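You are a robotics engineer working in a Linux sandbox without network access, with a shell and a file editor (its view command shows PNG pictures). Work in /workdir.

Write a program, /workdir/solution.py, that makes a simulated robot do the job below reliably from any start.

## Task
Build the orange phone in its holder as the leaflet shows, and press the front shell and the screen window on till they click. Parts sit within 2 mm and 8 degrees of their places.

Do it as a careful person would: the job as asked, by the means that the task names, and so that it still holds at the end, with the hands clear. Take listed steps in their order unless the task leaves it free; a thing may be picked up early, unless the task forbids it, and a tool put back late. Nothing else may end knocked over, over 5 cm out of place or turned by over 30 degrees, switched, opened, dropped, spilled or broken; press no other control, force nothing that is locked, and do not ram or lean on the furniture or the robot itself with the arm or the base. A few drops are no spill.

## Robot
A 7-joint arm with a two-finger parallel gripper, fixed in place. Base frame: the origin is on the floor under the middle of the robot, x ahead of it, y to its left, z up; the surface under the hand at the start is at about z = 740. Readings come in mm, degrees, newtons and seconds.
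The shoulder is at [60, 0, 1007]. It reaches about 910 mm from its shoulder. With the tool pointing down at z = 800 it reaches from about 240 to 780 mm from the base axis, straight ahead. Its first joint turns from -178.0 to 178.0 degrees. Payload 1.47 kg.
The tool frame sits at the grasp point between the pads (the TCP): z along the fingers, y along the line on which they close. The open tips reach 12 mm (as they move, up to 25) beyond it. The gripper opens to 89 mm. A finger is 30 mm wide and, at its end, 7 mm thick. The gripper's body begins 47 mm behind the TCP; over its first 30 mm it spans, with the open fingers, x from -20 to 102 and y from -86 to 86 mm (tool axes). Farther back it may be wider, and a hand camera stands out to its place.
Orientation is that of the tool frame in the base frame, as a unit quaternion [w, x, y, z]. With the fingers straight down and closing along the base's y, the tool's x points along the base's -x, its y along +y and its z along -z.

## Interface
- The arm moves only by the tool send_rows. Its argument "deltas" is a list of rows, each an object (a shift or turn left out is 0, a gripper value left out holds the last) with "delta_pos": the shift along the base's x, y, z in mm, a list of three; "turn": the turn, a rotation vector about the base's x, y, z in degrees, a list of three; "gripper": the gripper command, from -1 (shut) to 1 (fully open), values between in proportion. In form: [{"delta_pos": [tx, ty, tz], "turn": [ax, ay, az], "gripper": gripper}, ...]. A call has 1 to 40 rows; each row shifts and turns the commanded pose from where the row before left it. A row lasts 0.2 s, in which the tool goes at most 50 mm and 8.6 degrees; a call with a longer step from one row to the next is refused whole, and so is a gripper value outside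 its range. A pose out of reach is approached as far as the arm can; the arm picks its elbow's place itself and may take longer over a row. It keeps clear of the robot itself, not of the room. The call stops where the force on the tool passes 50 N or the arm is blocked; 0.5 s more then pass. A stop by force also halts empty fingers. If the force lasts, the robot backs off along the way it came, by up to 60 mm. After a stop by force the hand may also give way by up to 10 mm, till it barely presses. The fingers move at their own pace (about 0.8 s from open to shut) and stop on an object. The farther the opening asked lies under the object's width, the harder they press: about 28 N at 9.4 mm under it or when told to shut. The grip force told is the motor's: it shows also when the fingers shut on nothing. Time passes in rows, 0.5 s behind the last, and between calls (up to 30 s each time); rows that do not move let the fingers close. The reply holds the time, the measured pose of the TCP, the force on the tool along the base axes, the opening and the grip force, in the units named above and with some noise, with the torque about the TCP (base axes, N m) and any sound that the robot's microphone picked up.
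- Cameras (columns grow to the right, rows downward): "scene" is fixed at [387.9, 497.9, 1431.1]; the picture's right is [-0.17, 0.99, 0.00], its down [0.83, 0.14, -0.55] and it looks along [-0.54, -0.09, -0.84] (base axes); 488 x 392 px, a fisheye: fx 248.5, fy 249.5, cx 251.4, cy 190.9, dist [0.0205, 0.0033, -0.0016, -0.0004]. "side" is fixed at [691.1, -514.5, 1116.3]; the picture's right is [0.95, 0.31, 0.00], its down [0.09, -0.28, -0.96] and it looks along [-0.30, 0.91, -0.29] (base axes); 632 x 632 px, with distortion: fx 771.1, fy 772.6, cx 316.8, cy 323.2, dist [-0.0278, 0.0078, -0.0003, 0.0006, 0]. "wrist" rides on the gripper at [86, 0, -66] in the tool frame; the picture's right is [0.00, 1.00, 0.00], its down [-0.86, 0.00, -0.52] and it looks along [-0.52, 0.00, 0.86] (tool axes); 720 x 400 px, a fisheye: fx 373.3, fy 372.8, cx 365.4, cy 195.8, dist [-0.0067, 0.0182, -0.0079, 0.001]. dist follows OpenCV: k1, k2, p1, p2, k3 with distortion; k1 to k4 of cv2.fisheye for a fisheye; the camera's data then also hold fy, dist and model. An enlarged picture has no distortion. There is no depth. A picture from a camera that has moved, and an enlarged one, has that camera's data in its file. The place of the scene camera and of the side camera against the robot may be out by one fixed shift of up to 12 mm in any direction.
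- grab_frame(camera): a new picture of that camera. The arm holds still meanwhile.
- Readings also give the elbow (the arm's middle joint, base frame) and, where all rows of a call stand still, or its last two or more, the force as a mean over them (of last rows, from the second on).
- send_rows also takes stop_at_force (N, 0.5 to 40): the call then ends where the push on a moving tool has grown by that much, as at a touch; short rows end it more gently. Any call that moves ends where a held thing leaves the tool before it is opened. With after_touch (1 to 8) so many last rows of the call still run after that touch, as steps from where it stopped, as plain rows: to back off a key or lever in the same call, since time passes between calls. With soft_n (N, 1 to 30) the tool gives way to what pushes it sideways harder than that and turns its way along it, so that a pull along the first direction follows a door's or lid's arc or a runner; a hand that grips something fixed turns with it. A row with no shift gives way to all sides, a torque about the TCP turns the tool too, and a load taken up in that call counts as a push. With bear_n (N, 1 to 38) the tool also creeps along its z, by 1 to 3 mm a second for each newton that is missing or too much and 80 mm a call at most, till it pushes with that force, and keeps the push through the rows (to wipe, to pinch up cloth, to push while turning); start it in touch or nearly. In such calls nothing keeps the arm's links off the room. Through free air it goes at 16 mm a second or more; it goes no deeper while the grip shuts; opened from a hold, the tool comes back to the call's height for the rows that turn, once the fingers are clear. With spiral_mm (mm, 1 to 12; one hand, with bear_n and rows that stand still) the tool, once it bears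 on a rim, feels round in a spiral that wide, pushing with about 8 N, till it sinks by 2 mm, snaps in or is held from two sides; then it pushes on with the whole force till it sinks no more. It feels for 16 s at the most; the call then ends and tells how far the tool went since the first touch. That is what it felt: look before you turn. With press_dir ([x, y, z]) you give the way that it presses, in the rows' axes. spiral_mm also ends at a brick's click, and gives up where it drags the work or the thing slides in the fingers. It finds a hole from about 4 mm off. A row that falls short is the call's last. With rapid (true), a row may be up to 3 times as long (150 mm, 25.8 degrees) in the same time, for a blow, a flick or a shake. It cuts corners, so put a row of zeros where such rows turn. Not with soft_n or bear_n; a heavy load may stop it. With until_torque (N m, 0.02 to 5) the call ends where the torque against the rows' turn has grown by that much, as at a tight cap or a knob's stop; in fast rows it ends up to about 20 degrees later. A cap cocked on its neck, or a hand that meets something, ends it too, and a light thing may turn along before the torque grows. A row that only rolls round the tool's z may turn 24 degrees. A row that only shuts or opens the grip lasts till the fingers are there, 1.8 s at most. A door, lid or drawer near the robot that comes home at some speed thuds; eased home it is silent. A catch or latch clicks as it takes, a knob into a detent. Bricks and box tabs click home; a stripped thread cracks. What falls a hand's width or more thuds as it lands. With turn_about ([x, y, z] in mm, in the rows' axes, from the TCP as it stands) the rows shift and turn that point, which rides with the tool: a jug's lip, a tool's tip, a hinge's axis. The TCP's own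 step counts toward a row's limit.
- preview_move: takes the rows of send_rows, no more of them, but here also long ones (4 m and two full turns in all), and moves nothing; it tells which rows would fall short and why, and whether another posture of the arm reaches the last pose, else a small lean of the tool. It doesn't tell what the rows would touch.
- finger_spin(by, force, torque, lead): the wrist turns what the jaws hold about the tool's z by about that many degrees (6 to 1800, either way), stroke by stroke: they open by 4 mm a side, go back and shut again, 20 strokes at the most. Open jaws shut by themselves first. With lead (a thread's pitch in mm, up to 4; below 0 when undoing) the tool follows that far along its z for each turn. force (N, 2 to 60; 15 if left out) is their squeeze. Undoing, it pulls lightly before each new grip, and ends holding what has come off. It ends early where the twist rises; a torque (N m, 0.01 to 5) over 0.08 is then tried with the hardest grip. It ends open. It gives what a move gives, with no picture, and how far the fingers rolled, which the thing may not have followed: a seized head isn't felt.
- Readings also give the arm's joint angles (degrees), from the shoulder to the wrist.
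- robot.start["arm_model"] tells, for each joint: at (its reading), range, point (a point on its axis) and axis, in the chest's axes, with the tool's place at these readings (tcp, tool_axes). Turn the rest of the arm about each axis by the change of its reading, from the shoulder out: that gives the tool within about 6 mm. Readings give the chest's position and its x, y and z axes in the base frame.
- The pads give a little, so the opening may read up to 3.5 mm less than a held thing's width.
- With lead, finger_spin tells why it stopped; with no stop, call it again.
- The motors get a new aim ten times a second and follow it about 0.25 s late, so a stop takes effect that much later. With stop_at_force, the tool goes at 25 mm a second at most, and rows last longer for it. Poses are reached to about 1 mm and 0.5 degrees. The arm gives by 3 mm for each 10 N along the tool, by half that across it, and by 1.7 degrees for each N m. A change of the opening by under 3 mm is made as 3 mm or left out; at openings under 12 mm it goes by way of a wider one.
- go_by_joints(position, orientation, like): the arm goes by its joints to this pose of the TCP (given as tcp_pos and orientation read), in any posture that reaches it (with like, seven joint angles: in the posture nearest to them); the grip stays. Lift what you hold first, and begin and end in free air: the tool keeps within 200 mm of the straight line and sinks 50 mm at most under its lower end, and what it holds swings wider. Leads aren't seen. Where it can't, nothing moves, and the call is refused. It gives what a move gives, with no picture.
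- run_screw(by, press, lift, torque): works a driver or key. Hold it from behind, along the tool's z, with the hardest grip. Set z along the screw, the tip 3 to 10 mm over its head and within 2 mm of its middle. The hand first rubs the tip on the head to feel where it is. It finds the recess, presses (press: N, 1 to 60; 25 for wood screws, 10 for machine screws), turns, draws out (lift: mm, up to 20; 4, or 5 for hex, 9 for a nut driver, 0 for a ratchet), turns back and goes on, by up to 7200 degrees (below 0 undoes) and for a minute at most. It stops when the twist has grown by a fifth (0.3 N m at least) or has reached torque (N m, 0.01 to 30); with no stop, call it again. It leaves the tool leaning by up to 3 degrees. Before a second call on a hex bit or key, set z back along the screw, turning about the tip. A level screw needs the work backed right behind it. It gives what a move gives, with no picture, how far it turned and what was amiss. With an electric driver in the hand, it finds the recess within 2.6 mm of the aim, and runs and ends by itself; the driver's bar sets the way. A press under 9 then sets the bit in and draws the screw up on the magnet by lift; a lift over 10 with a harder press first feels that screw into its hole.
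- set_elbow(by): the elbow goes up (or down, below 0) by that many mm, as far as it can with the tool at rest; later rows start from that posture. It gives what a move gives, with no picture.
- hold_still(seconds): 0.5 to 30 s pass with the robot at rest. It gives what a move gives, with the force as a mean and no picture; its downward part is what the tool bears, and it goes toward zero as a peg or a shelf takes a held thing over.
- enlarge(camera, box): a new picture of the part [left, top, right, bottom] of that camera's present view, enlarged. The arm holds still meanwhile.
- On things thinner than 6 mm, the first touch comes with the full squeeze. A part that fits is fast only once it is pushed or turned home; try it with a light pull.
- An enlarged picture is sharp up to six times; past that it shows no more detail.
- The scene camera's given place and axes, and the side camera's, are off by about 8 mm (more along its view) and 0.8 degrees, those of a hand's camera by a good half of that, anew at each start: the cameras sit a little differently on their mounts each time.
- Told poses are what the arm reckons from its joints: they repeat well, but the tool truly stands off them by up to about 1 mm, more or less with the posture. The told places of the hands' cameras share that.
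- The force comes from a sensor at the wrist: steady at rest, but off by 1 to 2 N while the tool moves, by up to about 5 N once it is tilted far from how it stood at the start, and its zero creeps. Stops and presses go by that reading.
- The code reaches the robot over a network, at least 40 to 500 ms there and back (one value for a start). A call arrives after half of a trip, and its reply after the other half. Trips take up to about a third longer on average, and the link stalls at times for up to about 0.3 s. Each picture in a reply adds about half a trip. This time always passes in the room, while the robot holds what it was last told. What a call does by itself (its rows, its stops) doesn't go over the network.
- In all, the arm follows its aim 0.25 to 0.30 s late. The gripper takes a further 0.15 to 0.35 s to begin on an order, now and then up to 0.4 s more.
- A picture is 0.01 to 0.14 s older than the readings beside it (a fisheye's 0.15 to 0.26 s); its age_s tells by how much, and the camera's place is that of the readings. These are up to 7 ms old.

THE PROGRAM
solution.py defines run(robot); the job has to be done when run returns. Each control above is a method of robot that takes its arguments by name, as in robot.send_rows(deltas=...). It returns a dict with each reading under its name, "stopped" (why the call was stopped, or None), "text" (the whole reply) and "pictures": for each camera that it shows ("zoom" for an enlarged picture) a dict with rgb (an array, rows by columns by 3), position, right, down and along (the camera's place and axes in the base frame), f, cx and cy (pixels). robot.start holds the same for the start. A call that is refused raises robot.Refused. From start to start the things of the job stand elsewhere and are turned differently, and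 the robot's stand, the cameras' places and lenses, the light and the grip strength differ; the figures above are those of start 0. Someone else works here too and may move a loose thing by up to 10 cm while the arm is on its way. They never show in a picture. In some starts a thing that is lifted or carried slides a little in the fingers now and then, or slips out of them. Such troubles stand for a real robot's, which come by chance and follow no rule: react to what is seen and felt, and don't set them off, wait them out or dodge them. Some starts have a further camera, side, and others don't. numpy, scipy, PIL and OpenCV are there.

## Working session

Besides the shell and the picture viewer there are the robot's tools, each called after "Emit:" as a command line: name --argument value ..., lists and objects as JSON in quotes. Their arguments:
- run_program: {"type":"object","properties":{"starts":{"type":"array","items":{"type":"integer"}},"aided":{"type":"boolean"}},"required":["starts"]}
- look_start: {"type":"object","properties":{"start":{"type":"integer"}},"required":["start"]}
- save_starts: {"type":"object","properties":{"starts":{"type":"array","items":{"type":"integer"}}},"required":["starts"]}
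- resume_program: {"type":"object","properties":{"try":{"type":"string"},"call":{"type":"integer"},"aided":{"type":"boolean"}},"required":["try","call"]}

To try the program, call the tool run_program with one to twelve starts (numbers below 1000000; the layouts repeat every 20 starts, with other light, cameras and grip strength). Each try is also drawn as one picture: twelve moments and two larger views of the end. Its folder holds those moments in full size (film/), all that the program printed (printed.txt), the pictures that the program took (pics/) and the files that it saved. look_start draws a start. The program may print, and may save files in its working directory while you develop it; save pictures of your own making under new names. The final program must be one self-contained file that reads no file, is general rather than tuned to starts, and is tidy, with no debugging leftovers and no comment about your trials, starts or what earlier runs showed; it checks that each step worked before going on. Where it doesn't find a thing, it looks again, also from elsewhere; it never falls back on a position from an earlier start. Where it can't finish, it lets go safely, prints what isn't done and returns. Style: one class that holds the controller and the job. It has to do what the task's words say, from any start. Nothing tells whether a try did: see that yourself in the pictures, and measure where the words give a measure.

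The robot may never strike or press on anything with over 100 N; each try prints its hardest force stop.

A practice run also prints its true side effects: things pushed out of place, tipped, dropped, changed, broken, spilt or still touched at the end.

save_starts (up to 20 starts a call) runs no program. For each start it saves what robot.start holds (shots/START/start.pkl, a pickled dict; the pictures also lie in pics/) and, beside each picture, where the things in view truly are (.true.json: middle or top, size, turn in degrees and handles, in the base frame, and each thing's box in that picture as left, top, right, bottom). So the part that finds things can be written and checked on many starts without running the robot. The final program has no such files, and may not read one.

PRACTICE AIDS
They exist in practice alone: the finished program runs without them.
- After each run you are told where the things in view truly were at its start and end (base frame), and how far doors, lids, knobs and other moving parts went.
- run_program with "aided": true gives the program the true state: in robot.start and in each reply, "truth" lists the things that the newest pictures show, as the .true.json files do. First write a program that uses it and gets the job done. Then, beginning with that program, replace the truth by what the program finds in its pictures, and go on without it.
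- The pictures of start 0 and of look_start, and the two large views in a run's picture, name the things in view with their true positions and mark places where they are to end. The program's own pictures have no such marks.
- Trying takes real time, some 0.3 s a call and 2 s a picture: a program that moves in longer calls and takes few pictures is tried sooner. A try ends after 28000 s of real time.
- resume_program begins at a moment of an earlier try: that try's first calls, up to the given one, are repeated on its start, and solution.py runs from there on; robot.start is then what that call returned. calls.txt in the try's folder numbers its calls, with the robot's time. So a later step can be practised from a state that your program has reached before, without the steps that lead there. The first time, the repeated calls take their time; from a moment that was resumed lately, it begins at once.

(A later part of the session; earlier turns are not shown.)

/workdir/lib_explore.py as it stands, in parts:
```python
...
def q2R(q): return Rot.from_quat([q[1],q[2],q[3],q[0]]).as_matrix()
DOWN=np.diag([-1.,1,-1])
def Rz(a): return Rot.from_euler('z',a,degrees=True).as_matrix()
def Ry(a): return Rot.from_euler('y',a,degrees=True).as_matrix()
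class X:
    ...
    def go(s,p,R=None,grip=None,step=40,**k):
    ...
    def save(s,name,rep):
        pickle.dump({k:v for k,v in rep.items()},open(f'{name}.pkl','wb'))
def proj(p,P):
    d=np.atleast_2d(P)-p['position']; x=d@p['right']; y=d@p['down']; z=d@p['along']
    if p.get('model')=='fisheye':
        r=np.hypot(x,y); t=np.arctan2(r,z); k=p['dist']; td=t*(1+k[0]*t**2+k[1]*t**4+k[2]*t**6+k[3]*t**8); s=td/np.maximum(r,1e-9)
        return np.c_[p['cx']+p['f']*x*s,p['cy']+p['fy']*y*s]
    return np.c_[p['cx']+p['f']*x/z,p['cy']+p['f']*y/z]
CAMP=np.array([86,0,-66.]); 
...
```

```bash
cd /workdir; python3 - <<'E'
import json,glob,pickle,numpy as np,cv2
th={}
for f in glob.glob('shots/17/pics/*.true.json'):
    for t in json.load(open(f))['things']: th[(t['name'],tuple(t['centre']))]=t
print([(k[0],k[1],t['yaw']) for k,t in th.items()])
from lib_explore import *
s=pickle.load(open('shots/17/start.pkl','rb')); p=s['pictures']['wrist']
X,Y=np.meshgrid(np.arange(200,800),np.arange(550,-50,-1))
uv=proj(p,np.c_[X.ravel(),Y.ravel(),np.full(X.size,752)]).astype(np.float32).reshape(600,600,2)
o=cv2.remap(p['rgb'],uv[...,0],uv[...,1],cv2.INTER_LINEAR)[:,:,::-1].copy()
for v in range(0,600,100): cv2.line(o,(v,0),(v,599),(0,255,255),1); cv2.line(o,(0,v+50),(599,v+50),(0,255,255),1)
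cv2.imwrite('v/a.png',o)
E
```

```text
[('rear housing', (424.0, 383.0, 752.0), -45.0), ('phone cell', (681.0, 169.0, 756.0), -47.0), ('ringer', (724.0, 128.0, 756.0), -47.0), ('vibrator motor', (587.0, 77.0, 756.0), -47.0), ('rear camera', (628.0, 33.0, 756.0), -47.0), ('torch diode', (550.0, 43.0, 756.0), -47.0), ('torch diode', (591.0, -1.0, 756.0), -47.0), ('earphone connector', (666.0, -14.0, 756.0), -47.0), ('aerial strip', (644.0, 97.0, 756.0), -47.0), ('charging connector', (630.0, -47.0, 756.0), -47.0), ('mouthpiece capsule', (514.0, 8.0, 756.0), -47.0), ('main board', (743.0, 55.0, 754.0), -47.0), ('phone screen', (334.0, 293.0, 755.0), -45.0), ('earpiece', (554.0, -35.0, 755.0), -47.0), ('call key strip', (347.0, 176.0, 757.0), -45.0), ('number pad', (280.0, 239.0, 757.0), -45.0)]
```

View /workdir/v/a.png

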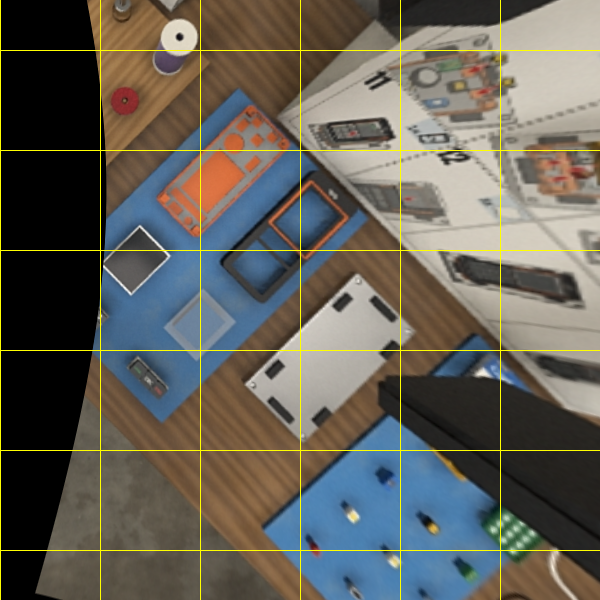

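```bash
cd /workdir; cat >> lib_explore.py <<'E'
def att(yaw,tilt): return Rz(yaw+180)@Ry(tilt)@DOWN   # camera on the side that yaw points to, fingers lean that way
CAMR=np.array([[0,-.8564,-.5163],[1,0,0],[0,-.5163,.8564]])
def zoom(x,name,P,half):
    w=dict(x.r.start['pictures']['wrist']); R=x.R@CAMR
    w.update(position=x.p+x.R@CAMP,right=R[:,0],down=R[:,1],along=R[:,2])
    P=np.array(P,float); c=proj(w,P)[0]; h=max(55,half/np.linalg.norm(P-w['position'])*w['f'])
    box=[max(0,c[0]-h),max(0,c[1]-h),min(720,c[0]+h),min(400,c[1]+h)]
    r=x.r.enlarge(camera='wrist',box=[float(b) for b in box]); r['last']={k:v for k,v in x.last.items() if k!='pictures'}; x.save(name,r); return r
def aim(x,P,R,dist,off=5):
    look=R@CAMR@np.array([0,-np.sin(np.radians(off)),np.cos(np.radians(off))])
    x.go(np.array(P)-look*dist-R@CAMP,R); x.last=x.r.send_rows(deltas=[{}])
E
cat lib_explore.py > solution.py; cat >> solution.py <<'E'
def run(robot):
    x=X(robot); H=np.array([529,192,750.])
    R=att(44,0); q=Rot.from_matrix(R).as_quat()
    r=robot.go_by_joints(position=[480,160,950],orientation=[q[3],q[0],q[1],q[2]],like=[18,0,0,90,0,90,-20]); print(r['joint angles']); x.p=np.array([480,160,950.]); x.R=R
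    k=0
    for yaw in [44,134,44,-46,-136,-46]:
        x.go(H+[0,0,100],att(yaw,0)); x.last=robot.send_rows(deltas=[{}]); print(yaw,x.last['tcp_pos'],x.last['joint angles']); zoom(x,f'cal_{k}',H,85); k+=1
    for d in [(-40,-40,0),(30,-30,0),(-30,30,0),(0,0,60)]:
        x.go(H+[0,0,100]+d,att(44,0)); x.last=robot.send_rows(deltas=[{}]); zoom(x,f'cal_{k}',H,85); k+=1
    for yaw,t in [(44,15),(44,30),(44,-15),(-46,25),(134,25)]:
        aim(x,H,att(yaw,t),200); print(yaw,t,x.last['joint angles']); zoom(x,f'cal_{k}',H,85); k+=1
    # exact moves
    R=att(44,25); P=H+[0,0,60]; x.go(P,R); rng=np.random.default_rng(0)
    for i in range(10):
        d=np.r_[rng.uniform(-.6,.6,2),0] if i<7 else np.zeros(3)
        up=2.4 if i<5 else 4
        r=robot.send_rows(deltas=[{'delta_pos':(d+[0,0,up]).tolist()},{'delta_pos':[0,0,-up]}]+[{}]*(i%2)); x.p=x.p+d; x.last=r
        z=zoom(x,f'ex_{i}',H+[-20,-20,0],60); print(i,(np.array(r['tcp_pos'])-x.p).round(2),(z['pictures']['zoom']['position']-x.p-R@CAMP).round(2),r['clock'])
    x.go(H+[0,0,40],att(44,0),grip=-0.5); x.go(H+[0,0,24]); r=robot.send_rows(deltas=[{}]); print('touch',r['tcp_pos'],r['contact_force'],r['opening'])
    x.go(H+[0,0,100],grip=1)
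    ey=np.array([np.cos(.775),np.sin(.775),0])
    T=dict(hous1=((424,383,751)-ey*38,42),hous2=((424,383,751)+ey*38,42),shell1=((490,313,758)-ey*38,42),shell2=((490,313,758)+ey*38,42),screen=((334,293,757),36),window=((400,224,754),36),number=((280,239,758),30),call=((347,176,758),30),
       mic=((514,8,757),20),ear=((554,-35,757),20),led=((550,43,757),20),vib=((587,77,757),20),cam=((628,33,757),20),chg=((630,-47,757),20),jack=((666,-14,757),20),aerial=((644,97,757),30),cell=((681,169,757),36),ringer=((724,128,757),20),board1=((743,55,755)-ey*35,38),board2=((743,55,755)+ey*35,38))
    for n,(P,h) in T.items():
        aim(x,P,att(44,27),150,3); zoom(x,f'{n}_a',P,h)
    x.go(x.p+[-30,-30,40])
    for n,(P,h) in list(T.items())[::-1]:
        if n in('ringer','board2','cell','hous2','shell2'): continue
        aim(x,P,att(-46 if n not in('board1',) else -20,-10 if n not in('board1',) else 15),150,3); zoom(x,f'{n}_b',P,h)
E
```

```text
(no output)
```

Emit:
run_program --starts '[17]'

```text
start 17: the program ran to its end; ended at 158 s after 177 calls; force stops 0; side effects: none; picture: runs/007_start17/film.png
truly, at the start (base frame, mm): rear housing middle [424.0, 383.0, 752.0], turned -45.0 degrees; phone cell middle [681.0, 169.0, 756.0], turned -47.0 degrees; ringer middle [724.0, 128.0, 756.0], turned -47.0 degrees; vibrator motor middle [587.0, 77.0, 756.0], turned -47.0 degrees; rear camera middle [628.0, 33.0, 756.0], turned -47.0 degrees; torch diode middle [550.0, 43.0, 756.0], turned -47.0 degrees; torch diode middle [591.0, -1.0, 756.0], turned -47.0 degrees; earphone connector middle [666.0, -14.0, 756.0], turned -47.0 degrees; aerial strip middle [644.0, 97.0, 756.0], turned -47.0 degrees; charging connector middle [630.0, -47.0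, 756.0], turned -47.0 degrees; mouthpiece capsule middle [514.0, 8.0, 756.0], turned -47.0 degrees; main board middle [743.0, 55.0, 754.0], turned -47.0 degrees; phone screen middle [334.0, 293.0, 755.0], turned -45.0 degrees; earpiece middle [554.0, -35.0, 755.0], turned -47.0 degrees; call key strip middle [347.0, 176.0, 757.0], turned -45.0 degrees; number pad middle [280.0, 239.0, 757.0], turned -45.0 degrees
truly, at the end (base frame, mm): rear housing middle [424.0, 383.0, 752.0], turned -45.0 degrees; phone cell middle [681.0, 169.0, 756.0], turned -47.0 degrees; ringer middle [724.0, 128.0, 756.0], turned -47.0 degrees; vibrator motor middle [587.0, 77.0, 756.0], turned -47.0 degrees; rear camera middle [628.0, 33.0, 756.0], turned -47.0 degrees; torch diode middle [550.0, 43.0, 756.0], turned -47.0 degrees; torch diode middle [591.0, -1.0, 756.0], turned -47.0 degrees; earphone connector middle [666.0, -14.0, 756.0], turned -47.0 degrees; aerial strip middle [644.0, 97.0, 756.0], turned -47.0 degrees; charging connector middle [630.0, -47.0, 756.0], turned -47.0 degrees; mouthpiece capsule middle [514.0, 8.0, 756.0], turned -47.0 degrees; main board middle [743.0, 55.0, 754.0], turned -47.0 degrees; phone screen middle [334.0, 293.0, 755.0], turned -45.0 degrees; earpiece middle [554.0, -35.0, 755.0], turned -47.0 degrees; call key strip middle [347.0, 176.0, 757.0], turned -45.0 degrees; number pad middle [280.0, 239.0, 757.0], turned -45.0 degrees
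1.0, 0.0], [0.0, 0.0, 1.0]]
short [397.47757464 226.61204792 822.00073892] clock: 150.9
tcp_pos: [377.4, 142.7, 824.5]
orientation: [-0.039, 0.918, -0.386, -0.078]
contact_force: [0.1, 0.4, -0.1]
torque: [-0.05, 0.01, 0.01]
opening: 88.3
grip_force: 0.1
joint angles: [77.0, 77.4, -92.4, 127.3, -101.7, -94.3, 175.6]
elbow: [175.1, 266.1, 1072.9]
out of reach, approached as far as the arm can: row 1 (row 1: joint 6, 7 at its end (1 is at the shoulder); short by 28.0 mm and 0.0 degrees)
joints allow a turn about the tool's z of: [0.0, -360.0]
chest position: [0.1, -0.0, 1007.0]
chest axes: [[1.0, 0.0, 0.0], [0.0, 1.0, 0.0], [0.0, 0.0, 1.0]]
short [331.47757464 295.61204792 825.00073892] clock: 152.8
tcp_pos: [376.4, 144.9, 824.5]
orientation: [-0.038, 0.92, -0.382, -0.079]
contact_force: [0.0, 0.2, -0.2]
torque: [-0.03, -0.01, 0.01]
opening: 88.3
grip_force: 0.0
joint angles: [77.4, 77.3, -92.4, 127.3, -101.7, -94.2, 175.5]
elbow: [173.9, 267.2, 1073.9]
out of reach, approached as far as the arm can: row 1 (row 1: joint 6, 7 at its end (1 is at the shoulder); short by 37.0 mm and 0.0 degrees)
joints allow a turn about the tool's z of: [0.0, -360.0]
chest position: [0.1, -0.0, 1007.0]
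chest axes: [[1.0, 0.0, 0.0], [0.0, 1.0, 0.0], [0.0, 0.0, 1.0]]
short [460.32957535 289.02283706 826.00073892] clock: 154.7
tcp_pos: [376.9, 146.0, 824.2]
orientation: [-0.038, 0.92, -0.382, -0.079]
contact_force: [0.0, 0.3, -0.2]
torque: [-0.04, -0.01, 0.01]
opening: 88.3
grip_force: 0.1
joint angles: [77.4, 77.3, -92.3, 127.0, -101.7, -94.2, 175.8]
elbow: [173.0, 266.8, 1073.0]
out of reach, approached as far as the arm can: row 1 (row 1: joint 6, 7 at its end (1 is at the shoulder); short by 32.0 mm and 0.0 degrees)
joints allow a turn about the tool's z of: [0.0, -360.0]
chest position: [0.1, -0.0, 1007.0]
chest axes: [[1.0, 0.0, 0.0], [0.0, 1.0, 0.0], [0.0, 0.0, 1.0]]
short [394.32957535 359.02283706 819.00073892] clock: 156.6
tcp_pos: [376.0, 147.8, 824.5]
orientation: [-0.045, 0.92, -0.381, -0.079]
contact_force: [-0.2, 0.4, 0.0]
torque: [-0.06, -0.03, 0.01]
opening: 88.3
grip_force: 0.1
joint angles: [77.7, 77.0, -92.2, 127.6, -101.2, -94.2, 175.4]
elbow: [171.9, 266.9, 1075.0]
out of reach, approached as far as the arm can: row 1 (row 1: joint 6, 7 at its end (1 is at the shoulder); short by 34.0 mm and 0.0 degrees)
joints allow a turn about the tool's z of: [0.0, -360.0]
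chest position: [0.1, -0.0, 1007.0]
chest axes: [[1.0, 0.0, 0.0], [0.0, 1.0, 0.0], [0.0, 0.0, 1.0]]
```

```bash
cd /workdir; d=$(ls -d runs/* | tail -1); echo $d; grep -v -E '^(chest|elbow)' $d/printed.txt | head -40
```

```text
runs/007_start17
[29.6, -2.8, -8.6, 123.0, -0.5, 59.7, -22.6]
44 [528.4, 192.4, 850.5] [29.2, 15.4, -7.2, 118.1, 2.5, 46.6, -23.5]
134 [528.6, 192.2, 850.4] [17.3, 15.2, 5.2, 118.2, -1.9, 46.4, -110.4]
44 [528.6, 192.3, 850.5] [26.7, 15.3, -4.6, 118.1, 1.5, 46.6, -22.6]
-46 [529.3, 192.3, 850.1] [39.4, 16.2, -18.1, 117.7, 6.9, 47.0, 63.2]
-136 [528.7, 191.9, 849.9] [52.4, 17.9, -31.8, 117.8, 12.8, 47.4, 149.3]
-46 [528.6, 192.1, 850.0] [39.5, 16.1, -18.0, 117.9, 6.7, 46.9, 63.7]
44 15 [29.3, 3.9, -9.4, 136.1, 15.0, 27.3, -36.7]
44 30 [28.7, -0.4, -6.2, 146.8, 63.6, 11.6, -82.0]
44 -15 [33.1, 30.4, -9.4, 92.3, -0.2, 71.8, -19.4]
-46 25 [65.1, 13.5, -30.5, 125.4, -27.1, 42.3, 101.6]
134 25 [4.0, 28.7, 6.4, 97.6, 18.5, 69.5, -132.9]
0 [0.44 0.28 0.  ] [ 0.93  0.41 -0.76] 58.3
1 [ 0.39  0.36 -0.7 ] [ 0.78  0.59 -1.26] 59.7
2 [ 0.31 -0.14 -0.3 ] [ 0.71  0.09 -0.96] 61.0
3 [ 0.58  0.79 -0.4 ] [ 0.78  1.02 -1.26] 62.5
4 [ 0.43  0.56 -0.3 ] [ 0.83  0.6  -1.06] 63.8
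5 [ 0.65  0.76 -0.8 ] [ 1.05  0.79 -1.66] 65.2
6 [ 0.62  1.02 -0.3 ] [ 1.32  0.95 -1.06] 66.4
7 [ 0.12  0.62 -0.8 ] [ 0.62  0.55 -1.56] 67.8
8 [0.52 0.22 0.  ] [ 1.02  0.45 -0.96] 69.0
9 [ 0.02  0.12 -0.3 ] [ 0.62  0.35 -1.36] 70.4
touch [530.3, 192.3, 775.2] [0.6, -0.5, 2.4] 21.6
short [736.48049618  49.04745792 807.1225098 ] clock: 123.5
tcp_pos: [714.0, 29.0, 806.0]
orientation: [-0.088, 0.901, 0.365, 0.215]
contact_force: [-0.4, 0.2, -0.6]
torque: [-0.01, -0.09, -0.05]
opening: 88.3
grip_force: 0.1
joint angles: [-2.4, 76.9, -23.5, 24.2, -132.6, -67.0, 117.0]
out of reach, approached as far as the arm can: row 2 (row 2: the arm is stretched; short by 31.0 mm and 0.0 degrees)
joints allow a turn about the tool's z of: [60.0, -290.0]
short [687.89755259  41.46460836 815.0949988 ] clock: 128.3
tcp_pos: [687.7, 38.6, 818.2]
orientation: [0.015, 0.982, -0.129, 0.138]
contact_force: [0.2, 0.3, -0.1]
torque: [-0.03, 0.02, -0.01]
opening: 88.3
grip_force: 0.1
```

```bash
cd /workdir; cat lib_explore.py > solution.py; cat >> solution.py <<'E'
def gj(x,p,R,like):
    q=Rot.from_matrix(R).as_quat()
    r=x.r.go_by_joints(position=[float(v) for v in p],orientation=[q[3],q[0],q[1],q[2]],like=like); x.p=np.array(p,float); x.R=R; return r
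def rep(x,tag,r):
    e=np.degrees(Rot.from_matrix(q2R(r['orientation'])@x.R.T).as_rotvec())
    print(tag,(np.array(r['tcp_pos'])-x.p).round(1),e.round(1),r['joint angles'],r['clock'])
def run(robot):
    x=X(robot); H=np.array([529,192,750.])
    for tilt in (0,25):
        R=att(44,tilt); P=H+[0,0,70]
        r=gj(x,P,R,[20,15,0,120,0,45,-24]); rep(x,'gj',r)
        for up in (1.2,2.4,8):
            for i in range(4):
                r=robot.send_rows(deltas=[{'delta_pos':[0,0,up]}]); rep(x,f'up{up}',r) if i==0 else None
                r=robot.send_rows(deltas=[{'delta_pos':[0,0,-up]}]); rep(x,f'dn{up}',r)
        r=robot.send_rows(deltas=[{}]*5); rep(x,'still',r)
        for i in range(8):
            x.p=x.p+[.3,0,0]; r=robot.send_rows(deltas=[{'delta_pos':[.3,0,0]}]); rep(x,'x.3',r)
        for i in range(4):
            r=gj(x,x.p+[0,.3,0],R,r['joint angles']); rep(x,'gj.3',r)
E
```

```text
(no output)
```

Emit:
run_program --starts '[17]'

```text
start 17: the program ran to its end; ended at 70 s after 76 calls; force stops 0; side effects: none; picture: runs/008_start17/film.png
truly, at the start (base frame, mm): rear housing middle [424.0, 383.0, 752.0], turned -45.0 degrees; phone cell middle [681.0, 169.0, 756.0], turned -47.0 degrees; ringer middle [724.0, 128.0, 756.0], turned -47.0 degrees; vibrator motor middle [587.0, 77.0, 756.0], turned -47.0 degrees; rear camera middle [628.0, 33.0, 756.0], turned -47.0 degrees; torch diode middle [550.0, 43.0, 756.0], turned -47.0 degrees; torch diode middle [591.0, -1.0, 756.0], turned -47.0 degrees; earphone connector middle [666.0, -14.0, 756.0], turned -47.0 degrees; aerial strip middle [644.0, 97.0, 756.0], turned -47.0 degrees; charging connector middle [630.0, -47.0, 756.0], turned -47.0 degrees; mouthpiece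 capsule middle [514.0, 8.0, 756.0], turned -47.0 degrees; main board middle [743.0, 55.0, 754.0], turned -47.0 degrees; phone screen middle [334.0, 293.0, 755.0], turned -45.0 degrees; earpiece middle [554.0, -35.0, 755.0], turned -47.0 degrees; call key strip middle [347.0, 176.0, 757.0], turned -45.0 degrees; number pad middle [280.0, 239.0, 757.0], turned -45.0 degrees
truly, at the end (base frame, mm): rear housing middle [424.0, 383.0, 752.0], turned -45.0 degrees; phone cell middle [681.0, 169.0, 756.0], turned -47.0 degrees; ringer middle [724.0, 128.0, 756.0], turned -47.0 degrees; vibrator motor middle [587.0, 77.0, 756.0], turned -47.0 degrees; rear camera middle [628.0, 33.0, 756.0], turned -47.0 degrees; torch diode middle [550.0, 43.0, 756.0], turned -47.0 degrees; torch diode middle [591.0, -1.0, 756.0], turned -47.0 degrees; earphone connector middle [666.0, -14.0, 756.0], turned -47.0 degrees; aerial strip middle [644.0, 97.0, 756.0], turned -47.0 degrees; charging connector middle [630.0, -47.0, 756.0], turned -47.0 degrees; mouthpiece capsule middle [514.0, 8.0, 756.0], turned -47.0 degrees; main board middle [743.0, 55.0, 754.0], turned -47.0 degrees; phone screen middle [334.0, 293.0, 755.0], turned -45.0 degrees; earpiece middle [554.0, -35.0, 755.0], turned -47.0 degrees; call key strip middle [347.0, 176.0, 757.0], turned -45.0 degrees; number pad middle [280.0, 239.0, 757.0], turned -45.0 degrees
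.4 -0.6  0.1] [ 0.1 -0.1  0. ] [21.9, 18.9, 0.3, 118.7, 0.0, 42.4, -21.8] 35.9
gj [-0.1 -0.5 -0.1] [0.2 0.  0.1] [5.9, 12.5, 17.9, 137.8, 37.4, 8.7, -57.5] 37.5
up1.2 [-0.2 -0.4  0.7] [0.2 0.1 0.1] [6.1, 12.3, 17.7, 137.8, 37.1, 9.0, -57.2] 38.3
dn1.2 [-0.2 -0.3 -0.6] [0.2 0.1 0.1] [6.0, 12.5, 17.8, 137.7, 37.3, 8.8, -57.4] 39.2
dn1.2 [-0.2 -0.4  0.6] [0.2 0.1 0.1] [6.0, 12.4, 17.7, 137.8, 37.1, 9.0, -57.2] 41.0
dn1.2 [-0.1 -0.3  0.5] [0.2 0.1 0.1] [6.0, 12.4, 17.7, 137.8, 37.1, 9.0, -57.2] 42.7
dn1.2 [-0.1 -0.3  0.6] [0.2 0.1 0.1] [6.0, 12.3, 17.7, 137.8, 37.1, 9.0, -57.2] 44.4
up2.4 [-0.2 -0.5  2.8] [0.1 0.1 0.2] [6.2, 12.0, 17.5, 137.8, 36.8, 9.3, -56.8] 45.3
dn2.4 [-0.1 -0.3  0.5] [0.2 0.1 0.1] [6.0, 12.4, 17.7, 137.8, 37.1, 8.9, -57.2] 46.1
dn2.4 [-0.2 -0.2  0.3] [0.2 0.1 0.1] [6.0, 12.4, 17.8, 137.8, 37.1, 8.9, -57.2] 47.9
dn2.4 [0.6 0.  0.3] [0.2 0.1 0.1] [6.0, 12.5, 17.7, 137.6, 37.0, 8.9, -57.1] 49.6
dn2.4 [0.5 0.  0.2] [0.2 0.1 0.1] [6.0, 12.5, 17.7, 137.6, 37.0, 8.9, -57.1] 51.3
up8 [ 0.3 -0.3  8.1] [0.2 0.1 0.1] [6.5, 11.1, 16.9, 137.8, 35.7, 10.2, -55.6] 52.2
dn8 [-0.6 -0.1 -0.4] [0.2 0.1 0.1] [5.9, 12.5, 17.9, 137.8, 37.3, 8.8, -57.3] 53.1
dn8 [ 0.   0.3 -0.5] [0.2 0.1 0.1] [5.9, 12.6, 17.9, 137.7, 37.2, 8.8, -57.2] 54.8
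dn8 [0.  0.4 0.5] [0.2 0.1 0.1] [5.9, 12.4, 17.9, 137.7, 37.1, 8.9, -57.1] 56.5
dn8 [0.  0.2 0.5] [0.2 0.1 0.1] [5.9, 12.4, 17.9, 137.7, 37.0, 8.9, -57.0] 58.3
still [ 0.1  0.3 -0.5] [0.2 0.1 0.1] [5.9, 12.6, 17.9, 137.7, 37.1, 8.8, -57.1] 59.9
x.3 [-0.2  0.3 -0.5] [0.2 0.1 0.1] [5.9, 12.6, 17.9, 137.7, 37.1, 8.8, -57.1] 60.8
x.3 [-0.5  0.3 -0.5] [0.2 0.1 0.1] [5.9, 12.6, 17.9, 137.7, 37.1, 8.8, -57.1] 61.7
x.3 [ 0.5 -0.5 -0.4] [0.2 0.1 0.1] [5.8, 12.7, 17.8, 137.5, 36.9, 8.9, -57.1] 62.5
x.3 [ 0.  -0.5 -0.4] [0.2 0.1 0.1] [5.8, 12.7, 17.8, 137.5, 36.9, 8.9, -57.1] 63.4
x.3 [-0.3 -0.4 -0.4] [0.2 0.1 0.1] [5.8, 12.7, 17.8, 137.5, 36.9, 8.9, -57.1] 64.2
x.3 [ 0.7  0.3 -0.4] [0.1 0.1 0.2] [5.9, 12.8, 17.7, 137.3, 36.7, 8.9, -57.0] 65.1
x.3 [ 0.2  0.3 -0.6] [0.2 0.1 0.1] [5.9, 12.9, 17.7, 137.3, 36.7, 8.9, -57.0] 66.0
x.3 [ 0.   0.3 -0.5] [0.2 0.1 0.1] [5.9, 12.8, 17.7, 137.3, 36.7, 8.9, -57.0] 66.8
gj.3 [ 0.   0.  -0.5] [0.2 0.1 0.1] [5.9, 12.9, 17.7, 137.3, 36.7, 8.9, -57.0] 67.7
gj.3 [ 0.  -0.3 -0.5] [0.2 0.1 0.1] [5.9, 12.9, 17.7, 137.3, 36.7, 8.9, -57.0] 68.6
gj.3 [ 0.5  0.2 -0.4] [0.1 0.1 0.2] [6.2, 13.0, 17.6, 137.1, 36.4, 8.9, -56.6] 69.4
gj.3 [ 0.3 -0.  -0.5] [0.2 0.1 0.1] [6.2, 13.0, 17.6, 137.2, 36.5, 8.9, -56.6] 70.3
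```

```bash
cd /workdir; d=$(ls -d runs/* | tail -1); echo $d; head -32 $d/printed.txt
```

```text
runs/008_start17
gj [-0.2 -0.4  0. ] [ 0.1 -0.1  0. ] [22.2, 18.4, 0.0, 119.4, 0.2, 42.0, -21.9] 3.0
up1.2 [ 0.3 -0.2  1.2] [ 0.1 -0.1  0. ] [22.2, 18.4, 0.0, 119.2, 0.2, 42.4, -21.9] 3.9
dn1.2 [ 0.2 -0.4  0.1] [ 0.1 -0.1  0. ] [22.2, 18.5, 0.0, 119.2, 0.2, 42.2, -21.9] 4.8
dn1.2 [ 0.2 -0.2  0.1] [ 0.1 -0.1  0. ] [22.2, 18.5, 0.0, 119.2, 0.2, 42.3, -21.9] 6.5
dn1.2 [ 0.2 -0.6  0.4] [ 0.1 -0.1  0. ] [22.2, 18.5, 0.0, 119.2, 0.2, 42.3, -21.9] 8.2
dn1.2 [ 0.5 -0.4  0.2] [ 0.1 -0.1  0. ] [22.2, 18.5, 0.0, 119.2, 0.2, 42.3, -21.9] 9.9
up2.4 [ 0.4 -0.3  2.4] [ 0.1 -0.1  0. ] [22.2, 18.3, 0.0, 119.1, 0.2, 42.5, -21.9] 10.8
dn2.4 [ 0.3 -0.3  0.3] [ 0.1 -0.1  0. ] [22.2, 18.5, 0.0, 119.1, 0.2, 42.3, -21.9] 11.7
dn2.4 [ 0.6 -0.1  0.7] [ 0.1 -0.1  0. ] [22.2, 18.5, 0.0, 119.1, 0.2, 42.3, -21.9] 13.4
dn2.4 [ 0.4 -0.3  0.6] [ 0.1 -0.1  0. ] [22.1, 18.5, 0.0, 119.1, 0.2, 42.3, -21.9] 15.2
dn2.4 [ 0.5 -0.3  0.5] [ 0.1 -0.1  0. ] [22.1, 18.5, 0.1, 119.1, 0.2, 42.3, -21.9] 16.9
up8 [ 0.  -0.5  8.1] [ 0.1 -0.1  0. ] [22.1, 17.6, 0.1, 119.0, 0.1, 43.3, -21.9] 17.7
dn8 [-0.1 -0.4  0.1] [ 0.1 -0.1  0. ] [22.1, 18.5, 0.1, 119.3, 0.1, 42.2, -21.9] 18.6
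dn8 [ 0.4 -0.2  0.6] [ 0.1 -0.1  0. ] [22.0, 18.5, 0.2, 119.2, 0.1, 42.3, -21.9] 20.3
dn8 [ 0.5 -0.4 -0.1] [ 0.1 -0.1  0. ] [22.0, 18.6, 0.2, 119.1, 0.1, 42.2, -21.9] 22.1
dn8 [ 0.2 -0.5  0.2] [ 0.1 -0.1  0. ] [21.9, 18.5, 0.3, 119.2, 0.1, 42.2, -21.8] 23.8
still [ 0.3 -0.4  0.1] [ 0.1 -0.1  0. ] [21.9, 18.5, 0.3, 119.2, 0.1, 42.2, -21.8] 25.5
x.3 [ 0.  -0.4  0.1] [ 0.1 -0.1  0. ] [21.9, 18.5, 0.3, 119.2, 0.1, 42.2, -21.8] 26.3
x.3 [-0.4 -0.4  0.1] [ 0.1 -0.1  0. ] [21.9, 18.5, 0.3, 119.2, 0.1, 42.2, -21.8] 27.2
x.3 [0.2 0.2 0.2] [ 0.1 -0.1  0. ] [21.9, 18.7, 0.3, 119.0, 0.1, 42.3, -21.8] 28.1
x.3 [-0.1  0.1  0.1] [ 0.1 -0.1  0. ] [21.9, 18.7, 0.3, 119.0, 0.1, 42.3, -21.8] 29.0
x.3 [-0.4  0.1  0.1] [ 0.1 -0.1  0. ] [21.9, 18.7, 0.3, 119.0, 0.1, 42.3, -21.8] 29.8
x.3 [-0.7  0.1  0.1] [ 0.1 -0.1  0. ] [21.9, 18.7, 0.3, 119.0, 0.1, 42.3, -21.8] 30.7
x.3 [-0.1  0.5  0. ] [ 0.1 -0.1  0. ] [21.9, 18.9, 0.3, 118.7, 0.0, 42.4, -21.8] 31.6
x.3 [-0.4  0.5  0. ] [ 0.1 -0.1  0. ] [21.9, 18.9, 0.3, 118.7, 0.0, 42.4, -21.8] 32.4
gj.3 [-0.4  0.2  0. ] [ 0.1 -0.1  0. ] [21.9, 18.9, 0.3, 118.7, 0.0, 42.4, -21.8] 33.3
gj.3 [-0.4 -0.1  0. ] [ 0.1 -0.1  0. ] [21.9, 18.9, 0.3, 118.7, 0.0, 42.4, -21.8] 34.2
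gj.3 [-0.4 -0.4  0. ] [ 0.1 -0.1  0. ] [21.9, 18.9, 0.3, 118.7, 0.0, 42.4, -21.8] 35.0
gj.3 [-0.4 -0.6  0.1] [ 0.1 -0.1  0. ] [21.9, 18.9, 0.3, 118.7, 0.0, 42.4, -21.8] 35.9
gj [-0.1 -0.5 -0.1] [0.2 0.  0.1] [5.9, 12.5, 17.9, 137.8, 37.4, 8.7, -57.5] 37.5
up1.2 [-0.2 -0.4  0.7] [0.2 0.1 0.1] [6.1, 12.3, 17.7, 137.8, 37.1, 9.0, -57.2] 38.3
dn1.2 [-0.2 -0.3 -0.6] [0.2 0.1 0.1] [6.0, 12.5, 17.8, 137.7, 37.3, 8.8, -57.4] 39.2
```

```bash
cd /workdir; cat lib_explore.py > solution.py; cat >> solution.py <<'E'
def gj(x,p,R,like):
    q=Rot.from_matrix(R).as_quat()
    r=x.r.go_by_joints(position=[float(v) for v in p],orientation=[q[3],q[0],q[1],q[2]],like=like); x.p=np.array(p,float); x.R=R; return r
def run(robot):
    x=X(robot); log=[]
    def mv(tag,rows,**k):
        r=robot.send_rows(deltas=rows,**k)
        for w in rows: x.p=x.p+w.get('delta_pos',[0,0,0])
        log.append((tag,x.p.copy(),r['tcp_pos'],r['joint angles'],r['orientation'],r['clock']))
    D=lambda *d:{'delta_pos':list(d)}
    gj(x,[520,0,830],att(0,0),[0,15,0,120,0,45,0])
    for i in range(4): mv('still',[{}]*2)
    for ax in range(3):
        for s in (1,-1):
            for i in range(16): mv(f'ramp{ax}',[D(*(np.eye(3)[ax]*.25*s))])
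    for i in range(14): mv('updn',[D(0,0,5),D(0,0,-5)])
    for i in range(14): mv('diag',[D(4,4,5),D(-4,-4,-5)])
    for i in range(14): mv('roll',[{'turn':[0,0,2]},{'turn':[0,0,-2]}])
    for i in range(14): mv('rollx',[{'turn':[0,0,2],'delta_pos':[0,.15,0]},{'turn':[0,0,-2]}])
    pickle.dump(log,open('log.pkl','wb'))
E
```

```text
(no output)
```

Emit:
run_program --starts '[17]'

```text
start 17: the program ran to its end; ended at 151 s after 157 calls; force stops 0; side effects: none; picture: runs/009_start17/film.png
truly, at the start (base frame, mm): rear housing middle [424.0, 383.0, 752.0], turned -45.0 degrees; phone cell middle [681.0, 169.0, 756.0], turned -47.0 degrees; ringer middle [724.0, 128.0, 756.0], turned -47.0 degrees; vibrator motor middle [587.0, 77.0, 756.0], turned -47.0 degrees; rear camera middle [628.0, 33.0, 756.0], turned -47.0 degrees; torch diode middle [550.0, 43.0, 756.0], turned -47.0 degrees; torch diode middle [591.0, -1.0, 756.0], turned -47.0 degrees; earphone connector middle [666.0, -14.0, 756.0], turned -47.0 degrees; aerial strip middle [644.0, 97.0, 756.0], turned -47.0 degrees; charging connector middle [630.0, -47.0, 756.0], turned -47.0 degrees; mouthpiece capsule middle [514.0, 8.0, 756.0], turned -47.0 degrees; main board middle [743.0, 55.0, 754.0], turned -47.0 degrees; phone screen middle [334.0, 293.0, 755.0], turned -45.0 degrees; earpiece middle [554.0, -35.0, 755.0], turned -47.0 degrees; call key strip middle [347.0, 176.0, 757.0], turned -45.0 degrees; number pad middle [280.0, 239.0, 757.0], turned -45.0 degrees
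truly, at the end (base frame, mm): rear housing middle [424.0, 383.0, 752.0], turned -45.0 degrees; phone cell middle [681.0, 169.0, 756.0], turned -47.0 degrees; ringer middle [724.0, 128.0, 756.0], turned -47.0 degrees; vibrator motor middle [587.0, 77.0, 756.0], turned -47.0 degrees; rear camera middle [628.0, 33.0, 756.0], turned -47.0 degrees; torch diode middle [550.0, 43.0, 756.0], turned -47.0 degrees; torch diode middle [591.0, -1.0, 756.0], turned -47.0 degrees; earphone connector middle [666.0, -14.0, 756.0], turned -47.0 degrees; aerial strip middle [644.0, 97.0, 756.0], turned -47.0 degrees; charging connector middle [630.0, -47.0, 756.0], turned -47.0 degrees; mouthpiece capsule middle [514.0, 8.0, 756.0], turned -47.0 degrees; main board middle [743.0, 55.0, 754.0], turned -47.0 degrees; phone screen middle [334.0, 293.0, 755.0], turned -45.0 degrees; earpiece middle [554.0, -35.0, 755.0], turned -47.0 degrees; call key strip middle [347.0, 176.0, 757.0], turned -45.0 degrees; number pad middle [280.0, 239.0, 757.0], turned -45.0 degrees
```

```bash
cd /workdir; d=$(ls -d runs/* | tail -1); python3 -c "import matplotlib; print(matplotlib.__version__)"; python3 - <<E
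import pickle,numpy as np
log=pickle.load(open('$d/log.pkl','rb'))
P=np.array([520,0,830]); cur=None
for t,c,m,j,q,k in log:
    if t!=cur: print('\n'+t); cur=t
    e=np.array(m)-P; cc=c-P
    if t.startswith('ramp'): a=int(t[-1]); print('%.2f:(%.1f %.1f %.1f)'%(cc[a],*e),end=' ')
    else: print('(%.1f %.1f %.1f)'%tuple(np.array(m)-c),end=' ')
E
```

```text
still
(0.2 0.2 0.2) (0.2 0.2 0.3) (0.2 0.2 0.3) (0.2 0.2 0.3) 
ramp0
0.25:(0.2 0.2 0.3) 0.50:(0.2 0.1 0.3) 0.75:(0.2 0.2 0.3) 1.00:(0.9 0.4 0.3) 1.25:(0.9 0.3 0.4) 1.50:(0.9 0.3 0.4) 1.75:(0.9 0.3 0.4) 2.00:(1.3 -0.5 0.3) 2.25:(2.1 -0.2 -0.1) 2.50:(2.0 -0.2 -0.1) 2.75:(2.1 -0.2 -0.1) 3.00:(2.0 -0.2 -0.1) 3.25:(2.0 -0.2 -0.1) 3.50:(3.0 0.4 0.1) 3.75:(2.9 0.3 0.1) 4.00:(3.0 0.3 0.1) 3.75:(3.0 0.3 0.1) 3.50:(3.0 0.3 0.1) 3.25:(3.0 0.3 0.1) 3.00:(2.2 -0.1 0.2) 2.75:(2.2 0.0 0.2) 2.50:(2.2 0.0 0.2) 2.25:(2.2 0.0 0.2) 2.00:(2.2 0.0 0.2) 1.75:(1.5 -0.7 0.0) 1.50:(1.5 -0.6 0.0) 1.25:(1.5 -0.6 0.0) 1.00:(0.9 0.5 0.1) 0.75:(1.0 0.2 0.0) 0.50:(1.0 0.2 0.0) 0.25:(0.0 -0.2 0.2) 0.00:(0.0 -0.1 0.1) 
ramp1
0.25:(0.0 -0.1 0.1) 0.50:(0.0 -0.2 0.1) 0.75:(-0.3 1.0 0.0) 1.00:(-0.2 0.9 0.0) 1.25:(-0.2 0.9 0.0) 1.50:(-0.2 0.9 0.0) 1.75:(0.1 2.0 -0.2) 2.00:(0.1 1.7 -0.1) 2.25:(0.1 1.7 -0.1) 2.50:(0.1 1.7 -0.1) 2.75:(0.1 1.7 -0.1) 3.00:(-0.2 2.8 0.1) 3.25:(-0.1 2.6 0.1) 3.50:(-0.1 2.6 0.1) 3.75:(-0.1 2.6 0.1) 4.00:(-0.1 2.6 0.1) 3.75:(-0.1 2.6 0.1) 3.50:(-0.1 2.6 0.1) 3.25:(-0.1 2.6 0.1) 3.00:(-0.1 2.6 0.1) 2.75:(-0.1 2.6 0.1) 2.50:(0.2 1.7 0.1) 2.25:(0.2 1.8 0.1) 2.00:(0.2 1.8 0.1) 1.75:(0.2 1.8 0.1) 1.50:(0.2 1.8 0.1) 1.25:(0.2 1.8 0.1) 1.00:(0.6 0.7 0.1) 0.75:(0.6 0.8 0.1) 0.50:(-0.2 0.4 0.2) 0.25:(-0.2 0.4 0.1) 0.00:(-0.2 0.4 0.1) 
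ramp2
0.25:(-0.2 0.4 0.1) 0.50:(-0.2 0.4 0.1) 0.75:(-0.2 0.4 0.1) 1.00:(0.1 -0.4 1.2) 1.25:(-0.2 -0.1 0.9) 1.50:(-0.2 -0.1 0.9) 1.75:(-0.2 -0.1 0.9) 2.00:(0.1 -0.1 1.8) 2.25:(0.1 -0.1 1.7) 2.50:(0.1 -0.1 1.7) 2.75:(0.1 -0.1 1.7) 3.00:(0.1 -0.1 1.7) 3.25:(-0.1 -0.2 2.9) 3.50:(-0.1 -0.2 2.8) 3.75:(-0.1 -0.2 2.8) 4.00:(-0.1 -0.2 2.8) 3.75:(-0.1 -0.2 2.8) 3.50:(-0.1 -0.2 2.8) 3.25:(-0.1 -0.2 2.8) 3.00:(-0.1 -0.2 2.8) 2.75:(0.0 -0.0 1.7) 2.50:(-0.1 -0.0 1.7) 2.25:(-0.1 -0.0 1.7) 2.00:(-0.1 -0.0 1.7) 1.75:(-0.1 -0.0 1.7) 1.50:(-0.3 -0.3 0.7) 1.25:(-0.3 -0.3 0.8) 1.00:(-0.3 -0.3 0.7) 0.75:(-0.3 -0.3 0.7) 0.50:(-0.3 -0.3 0.7) 0.25:(-0.1 -0.2 -0.2) 0.00:(-0.1 -0.2 -0.1) 
updn
(0.3 -0.2 0.3) (0.2 -0.2 0.1) (0.3 -0.2 0.3) (0.2 -0.2 0.3) (0.2 -0.1 0.1) (0.2 -0.1 0.3) (0.4 -0.1 -0.1) (-0.1 -0.1 0.1) (0.1 -0.1 -0.2) (-0.1 -0.1 0.0) (0.2 -0.1 0.0) (-0.1 -0.1 0.2) (0.0 -0.0 -0.3) (-0.1 -0.0 -0.1) 
diag
(0.2 0.0 0.1) (0.2 -0.2 0.2) (0.1 -0.2 -0.1) (0.3 -0.1 0.0) (0.5 0.0 0.2) (0.6 0.1 0.3) (-0.1 -0.2 0.2) (0.3 0.0 0.1) (0.1 0.0 0.1) (0.2 0.1 0.1) (0.3 0.1 0.1) (0.0 0.1 -0.2) (0.4 0.1 0.2) (0.4 -0.2 0.0) 
roll
(0.3 -0.1 0.0) (0.3 -0.1 0.0) (0.3 0.0 0.0) (0.3 0.1 0.0) (0.3 0.1 0.0) (0.3 0.2 0.0) (0.3 0.2 0.0) (0.3 0.3 0.0) (0.3 0.3 0.0) (0.3 0.4 0.0) (0.3 0.4 0.0) (0.7 -0.5 0.0) (0.5 -0.1 0.0) (0.5 0.0 0.1) 
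rollx
(0.5 -0.0 0.0) (0.5 -0.2 0.0) (0.5 -0.2 0.0) (0.5 -0.3 0.0) (0.5 -0.5 0.0) (0.5 -0.5 0.0) (0.5 -0.7 0.0) (0.5 -0.7 0.0) (0.5 -0.6 0.1) (0.5 -0.8 0.1) (0.5 -0.8 0.1) (0.3 -0.6 0.1) (0.1 -0.4 0.0) (0.1 -0.5 0.0) Traceback (most recent call last):
  File "<string>", line 1, in <module>
    import matplotlib; print(matplotlib.__version__)
    ^^^^^^^^^^^^^^^^^
ModuleNotFoundError: No module named 'matplotlib'
```

```bash
cd /workdir; d=$(ls -d runs/* | tail -1); python3 - <<E
import pickle,numpy as np
log=pickle.load(open('$d/log.pkl','rb'))
P=np.array([520,0,830]); prev=None
for i,(t,c,m,j,q,k) in enumerate(log):
    if (t in('ramp0','ramp1') and j!=prev) or (t in('roll','rollx') and i%2==0) or (t=='updn' and i%2==0): print(t,(c-P).round(2),(np.array(m)-P).round(1),j,round(k,1))
    prev=j
E
```

```text
ramp0 [1. 0. 0.] [0.9 0.4 0.3] [0.7, 10.2, -0.6, 129.0, 0.1, 41.0, -0.1] 11.2
ramp0 [1.25 0.   0.  ] [0.9 0.3 0.4] [0.7, 10.2, -0.6, 129.1, 0.1, 41.0, -0.2] 12.0
ramp0 [2. 0. 0.] [ 1.3 -0.5  0.3] [0.6, 10.3, -0.7, 129.0, 0.2, 41.0, -0.3] 14.6
ramp0 [2.25 0.   0.  ] [ 2.1 -0.2 -0.1] [0.6, 10.4, -0.7, 128.7, 0.1, 41.0, -0.2] 15.5
ramp0 [2.5 0.  0. ] [ 2.  -0.2 -0.1] [0.6, 10.4, -0.7, 128.8, 0.2, 41.0, -0.2] 16.3
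ramp0 [3.5 0.  0. ] [3.  0.4 0.1] [0.7, 10.6, -0.6, 128.5, 0.1, 41.1, -0.2] 19.9
ramp0 [3.75 0.   0.  ] [2.9 0.3 0.1] [0.7, 10.6, -0.6, 128.6, 0.1, 41.1, -0.2] 20.7
ramp0 [3. 0. 0.] [ 2.2 -0.1  0.2] [0.6, 10.4, -0.7, 128.8, 0.2, 41.0, -0.2] 25.1
ramp0 [2.75 0.   0.  ] [2.2 0.  0.2] [0.6, 10.4, -0.7, 128.8, 0.1, 41.0, -0.2] 25.9
ramp0 [2.5 0.  0. ] [2.2 0.  0.2] [0.6, 10.4, -0.7, 128.8, 0.2, 41.0, -0.2] 26.8
ramp0 [2. 0. 0.] [2.2 0.  0.2] [0.6, 10.4, -0.7, 128.8, 0.1, 41.0, -0.2] 28.5
ramp0 [1.75 0.   0.  ] [ 1.5 -0.7  0. ] [0.6, 10.3, -0.7, 129.0, 0.2, 41.0, -0.3] 29.4
ramp0 [1. 0. 0.] [0.9 0.5 0.1] [0.7, 10.2, -0.6, 129.1, 0.1, 40.9, -0.2] 32.0
ramp0 [0.25 0.   0.  ] [ 0.  -0.2  0.2] [0.6, 10.1, -0.7, 129.3, 0.1, 40.9, -0.2] 34.6
ramp1 [0.   0.75 0.  ] [-0.3  1.   0. ] [0.7, 10.0, -0.6, 129.3, 0.1, 40.9, -0.1] 38.0
ramp1 [0.   1.75 0.  ] [ 0.1  2.  -0.2] [0.8, 10.1, -0.5, 129.2, 0.1, 40.9, 0.1] 41.5
ramp1 [0. 2. 0.] [ 0.1  1.7 -0.1] [0.8, 10.1, -0.6, 129.2, 0.1, 40.9, 0.0] 42.4
ramp1 [0. 3. 0.] [-0.2  2.8  0.1] [0.9, 10.0, -0.5, 129.3, 0.1, 40.9, 0.2] 45.9
ramp1 [0.   3.25 0.  ] [-0.1  2.6  0.1] [0.9, 10.0, -0.5, 129.3, 0.1, 40.9, 0.1] 46.8
ramp1 [0.  2.5 0. ] [0.2 1.7 0.1] [0.8, 10.1, -0.6, 129.2, 0.1, 40.9, 0.0] 54.6
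ramp1 [0. 1. 0.] [0.6 0.7 0.1] [0.7, 10.2, -0.6, 129.1, 0.1, 40.9, -0.1] 59.8
ramp1 [0.   0.75 0.  ] [0.6 0.8 0.1] [0.7, 10.1, -0.6, 129.1, 0.1, 40.9, -0.1] 60.6
ramp1 [0.  0.5 0. ] [-0.2  0.4  0.2] [0.7, 10.0, -0.6, 129.3, 0.1, 40.9, -0.2] 61.5
updn [0. 0. 0.] [ 0.3 -0.2  0.3] [0.6, 10.1, -0.7, 129.2, 0.1, 40.9, -0.2] 92.0
updn [0. 0. 0.] [ 0.3 -0.2  0.3] [0.6, 10.1, -0.7, 129.2, 0.1, 41.0, -0.2] 94.1
updn [0. 0. 0.] [ 0.2 -0.1  0.1] [0.6, 10.1, -0.6, 129.2, 0.1, 40.9, -0.2] 96.2
updn [0. 0. 0.] [ 0.4 -0.1 -0.1] [0.6, 10.1, -0.6, 129.2, 0.1, 40.9, -0.2] 98.4
updn [0. 0. 0.] [ 0.1 -0.1 -0.2] [0.6, 10.1, -0.6, 129.2, 0.1, 40.9, -0.2] 100.5
updn [0. 0. 0.] [ 0.2 -0.1  0. ] [0.6, 10.1, -0.6, 129.2, 0.1, 40.9, -0.2] 102.7
updn [0. 0. 0.] [ 0.  -0.  -0.3] [0.6, 10.1, -0.6, 129.3, 0.1, 40.9, -0.2] 104.8
roll [0. 0. 0.] [ 0.3 -0.1  0. ] [0.6, 10.1, -0.6, 129.2, 0.1, 40.9, -0.3] 121.9
roll [0. 0. 0.] [0.3 0.  0. ] [0.6, 10.1, -0.6, 129.2, 0.1, 40.9, -0.3] 124.0
roll [0. 0. 0.] [0.3 0.1 0. ] [0.6, 10.1, -0.6, 129.2, 0.1, 40.9, -0.2] 126.1
roll [0. 0. 0.] [0.3 0.2 0. ] [0.6, 10.1, -0.6, 129.2, 0.1, 40.9, 0.0] 128.3
roll [0. 0. 0.] [0.3 0.3 0. ] [0.6, 10.1, -0.6, 129.2, 0.1, 40.9, -0.1] 130.4
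roll [0. 0. 0.] [0.3 0.4 0. ] [0.6, 10.1, -0.6, 129.2, 0.1, 40.9, -0.1] 132.5
roll [0. 0. 0.] [ 0.5 -0.1  0. ] [0.6, 10.1, -0.6, 129.2, 0.1, 40.9, 0.0] 134.7
rollx [0.   0.15 0.  ] [0.5 0.1 0. ] [0.6, 10.1, -0.6, 129.2, 0.1, 40.9, -0.1] 136.8
rollx [0.   0.45 0.  ] [0.5 0.2 0. ] [0.6, 10.1, -0.6, 129.2, 0.1, 40.9, -0.1] 138.9
rollx [0.   0.75 0.  ] [0.5 0.3 0. ] [0.6, 10.1, -0.6, 129.2, 0.1, 40.9, -0.1] 141.0
rollx [0.   1.05 0.  ] [0.5 0.4 0. ] [0.6, 10.1, -0.6, 129.2, 0.1, 40.9, -0.2] 143.1
rollx [0.   1.35 0.  ] [0.5 0.7 0.1] [0.7, 10.1, -0.6, 129.2, 0.1, 40.9, 0.1] 145.3
rollx [0.   1.65 0.  ] [0.5 0.8 0.1] [0.7, 10.1, -0.5, 129.2, 0.0, 40.9, 0.1] 147.4
rollx [0.   1.95 0.  ] [0.1 1.5 0. ] [0.7, 10.0, -0.5, 129.3, 0.0, 40.8, 0.0] 149.5
```

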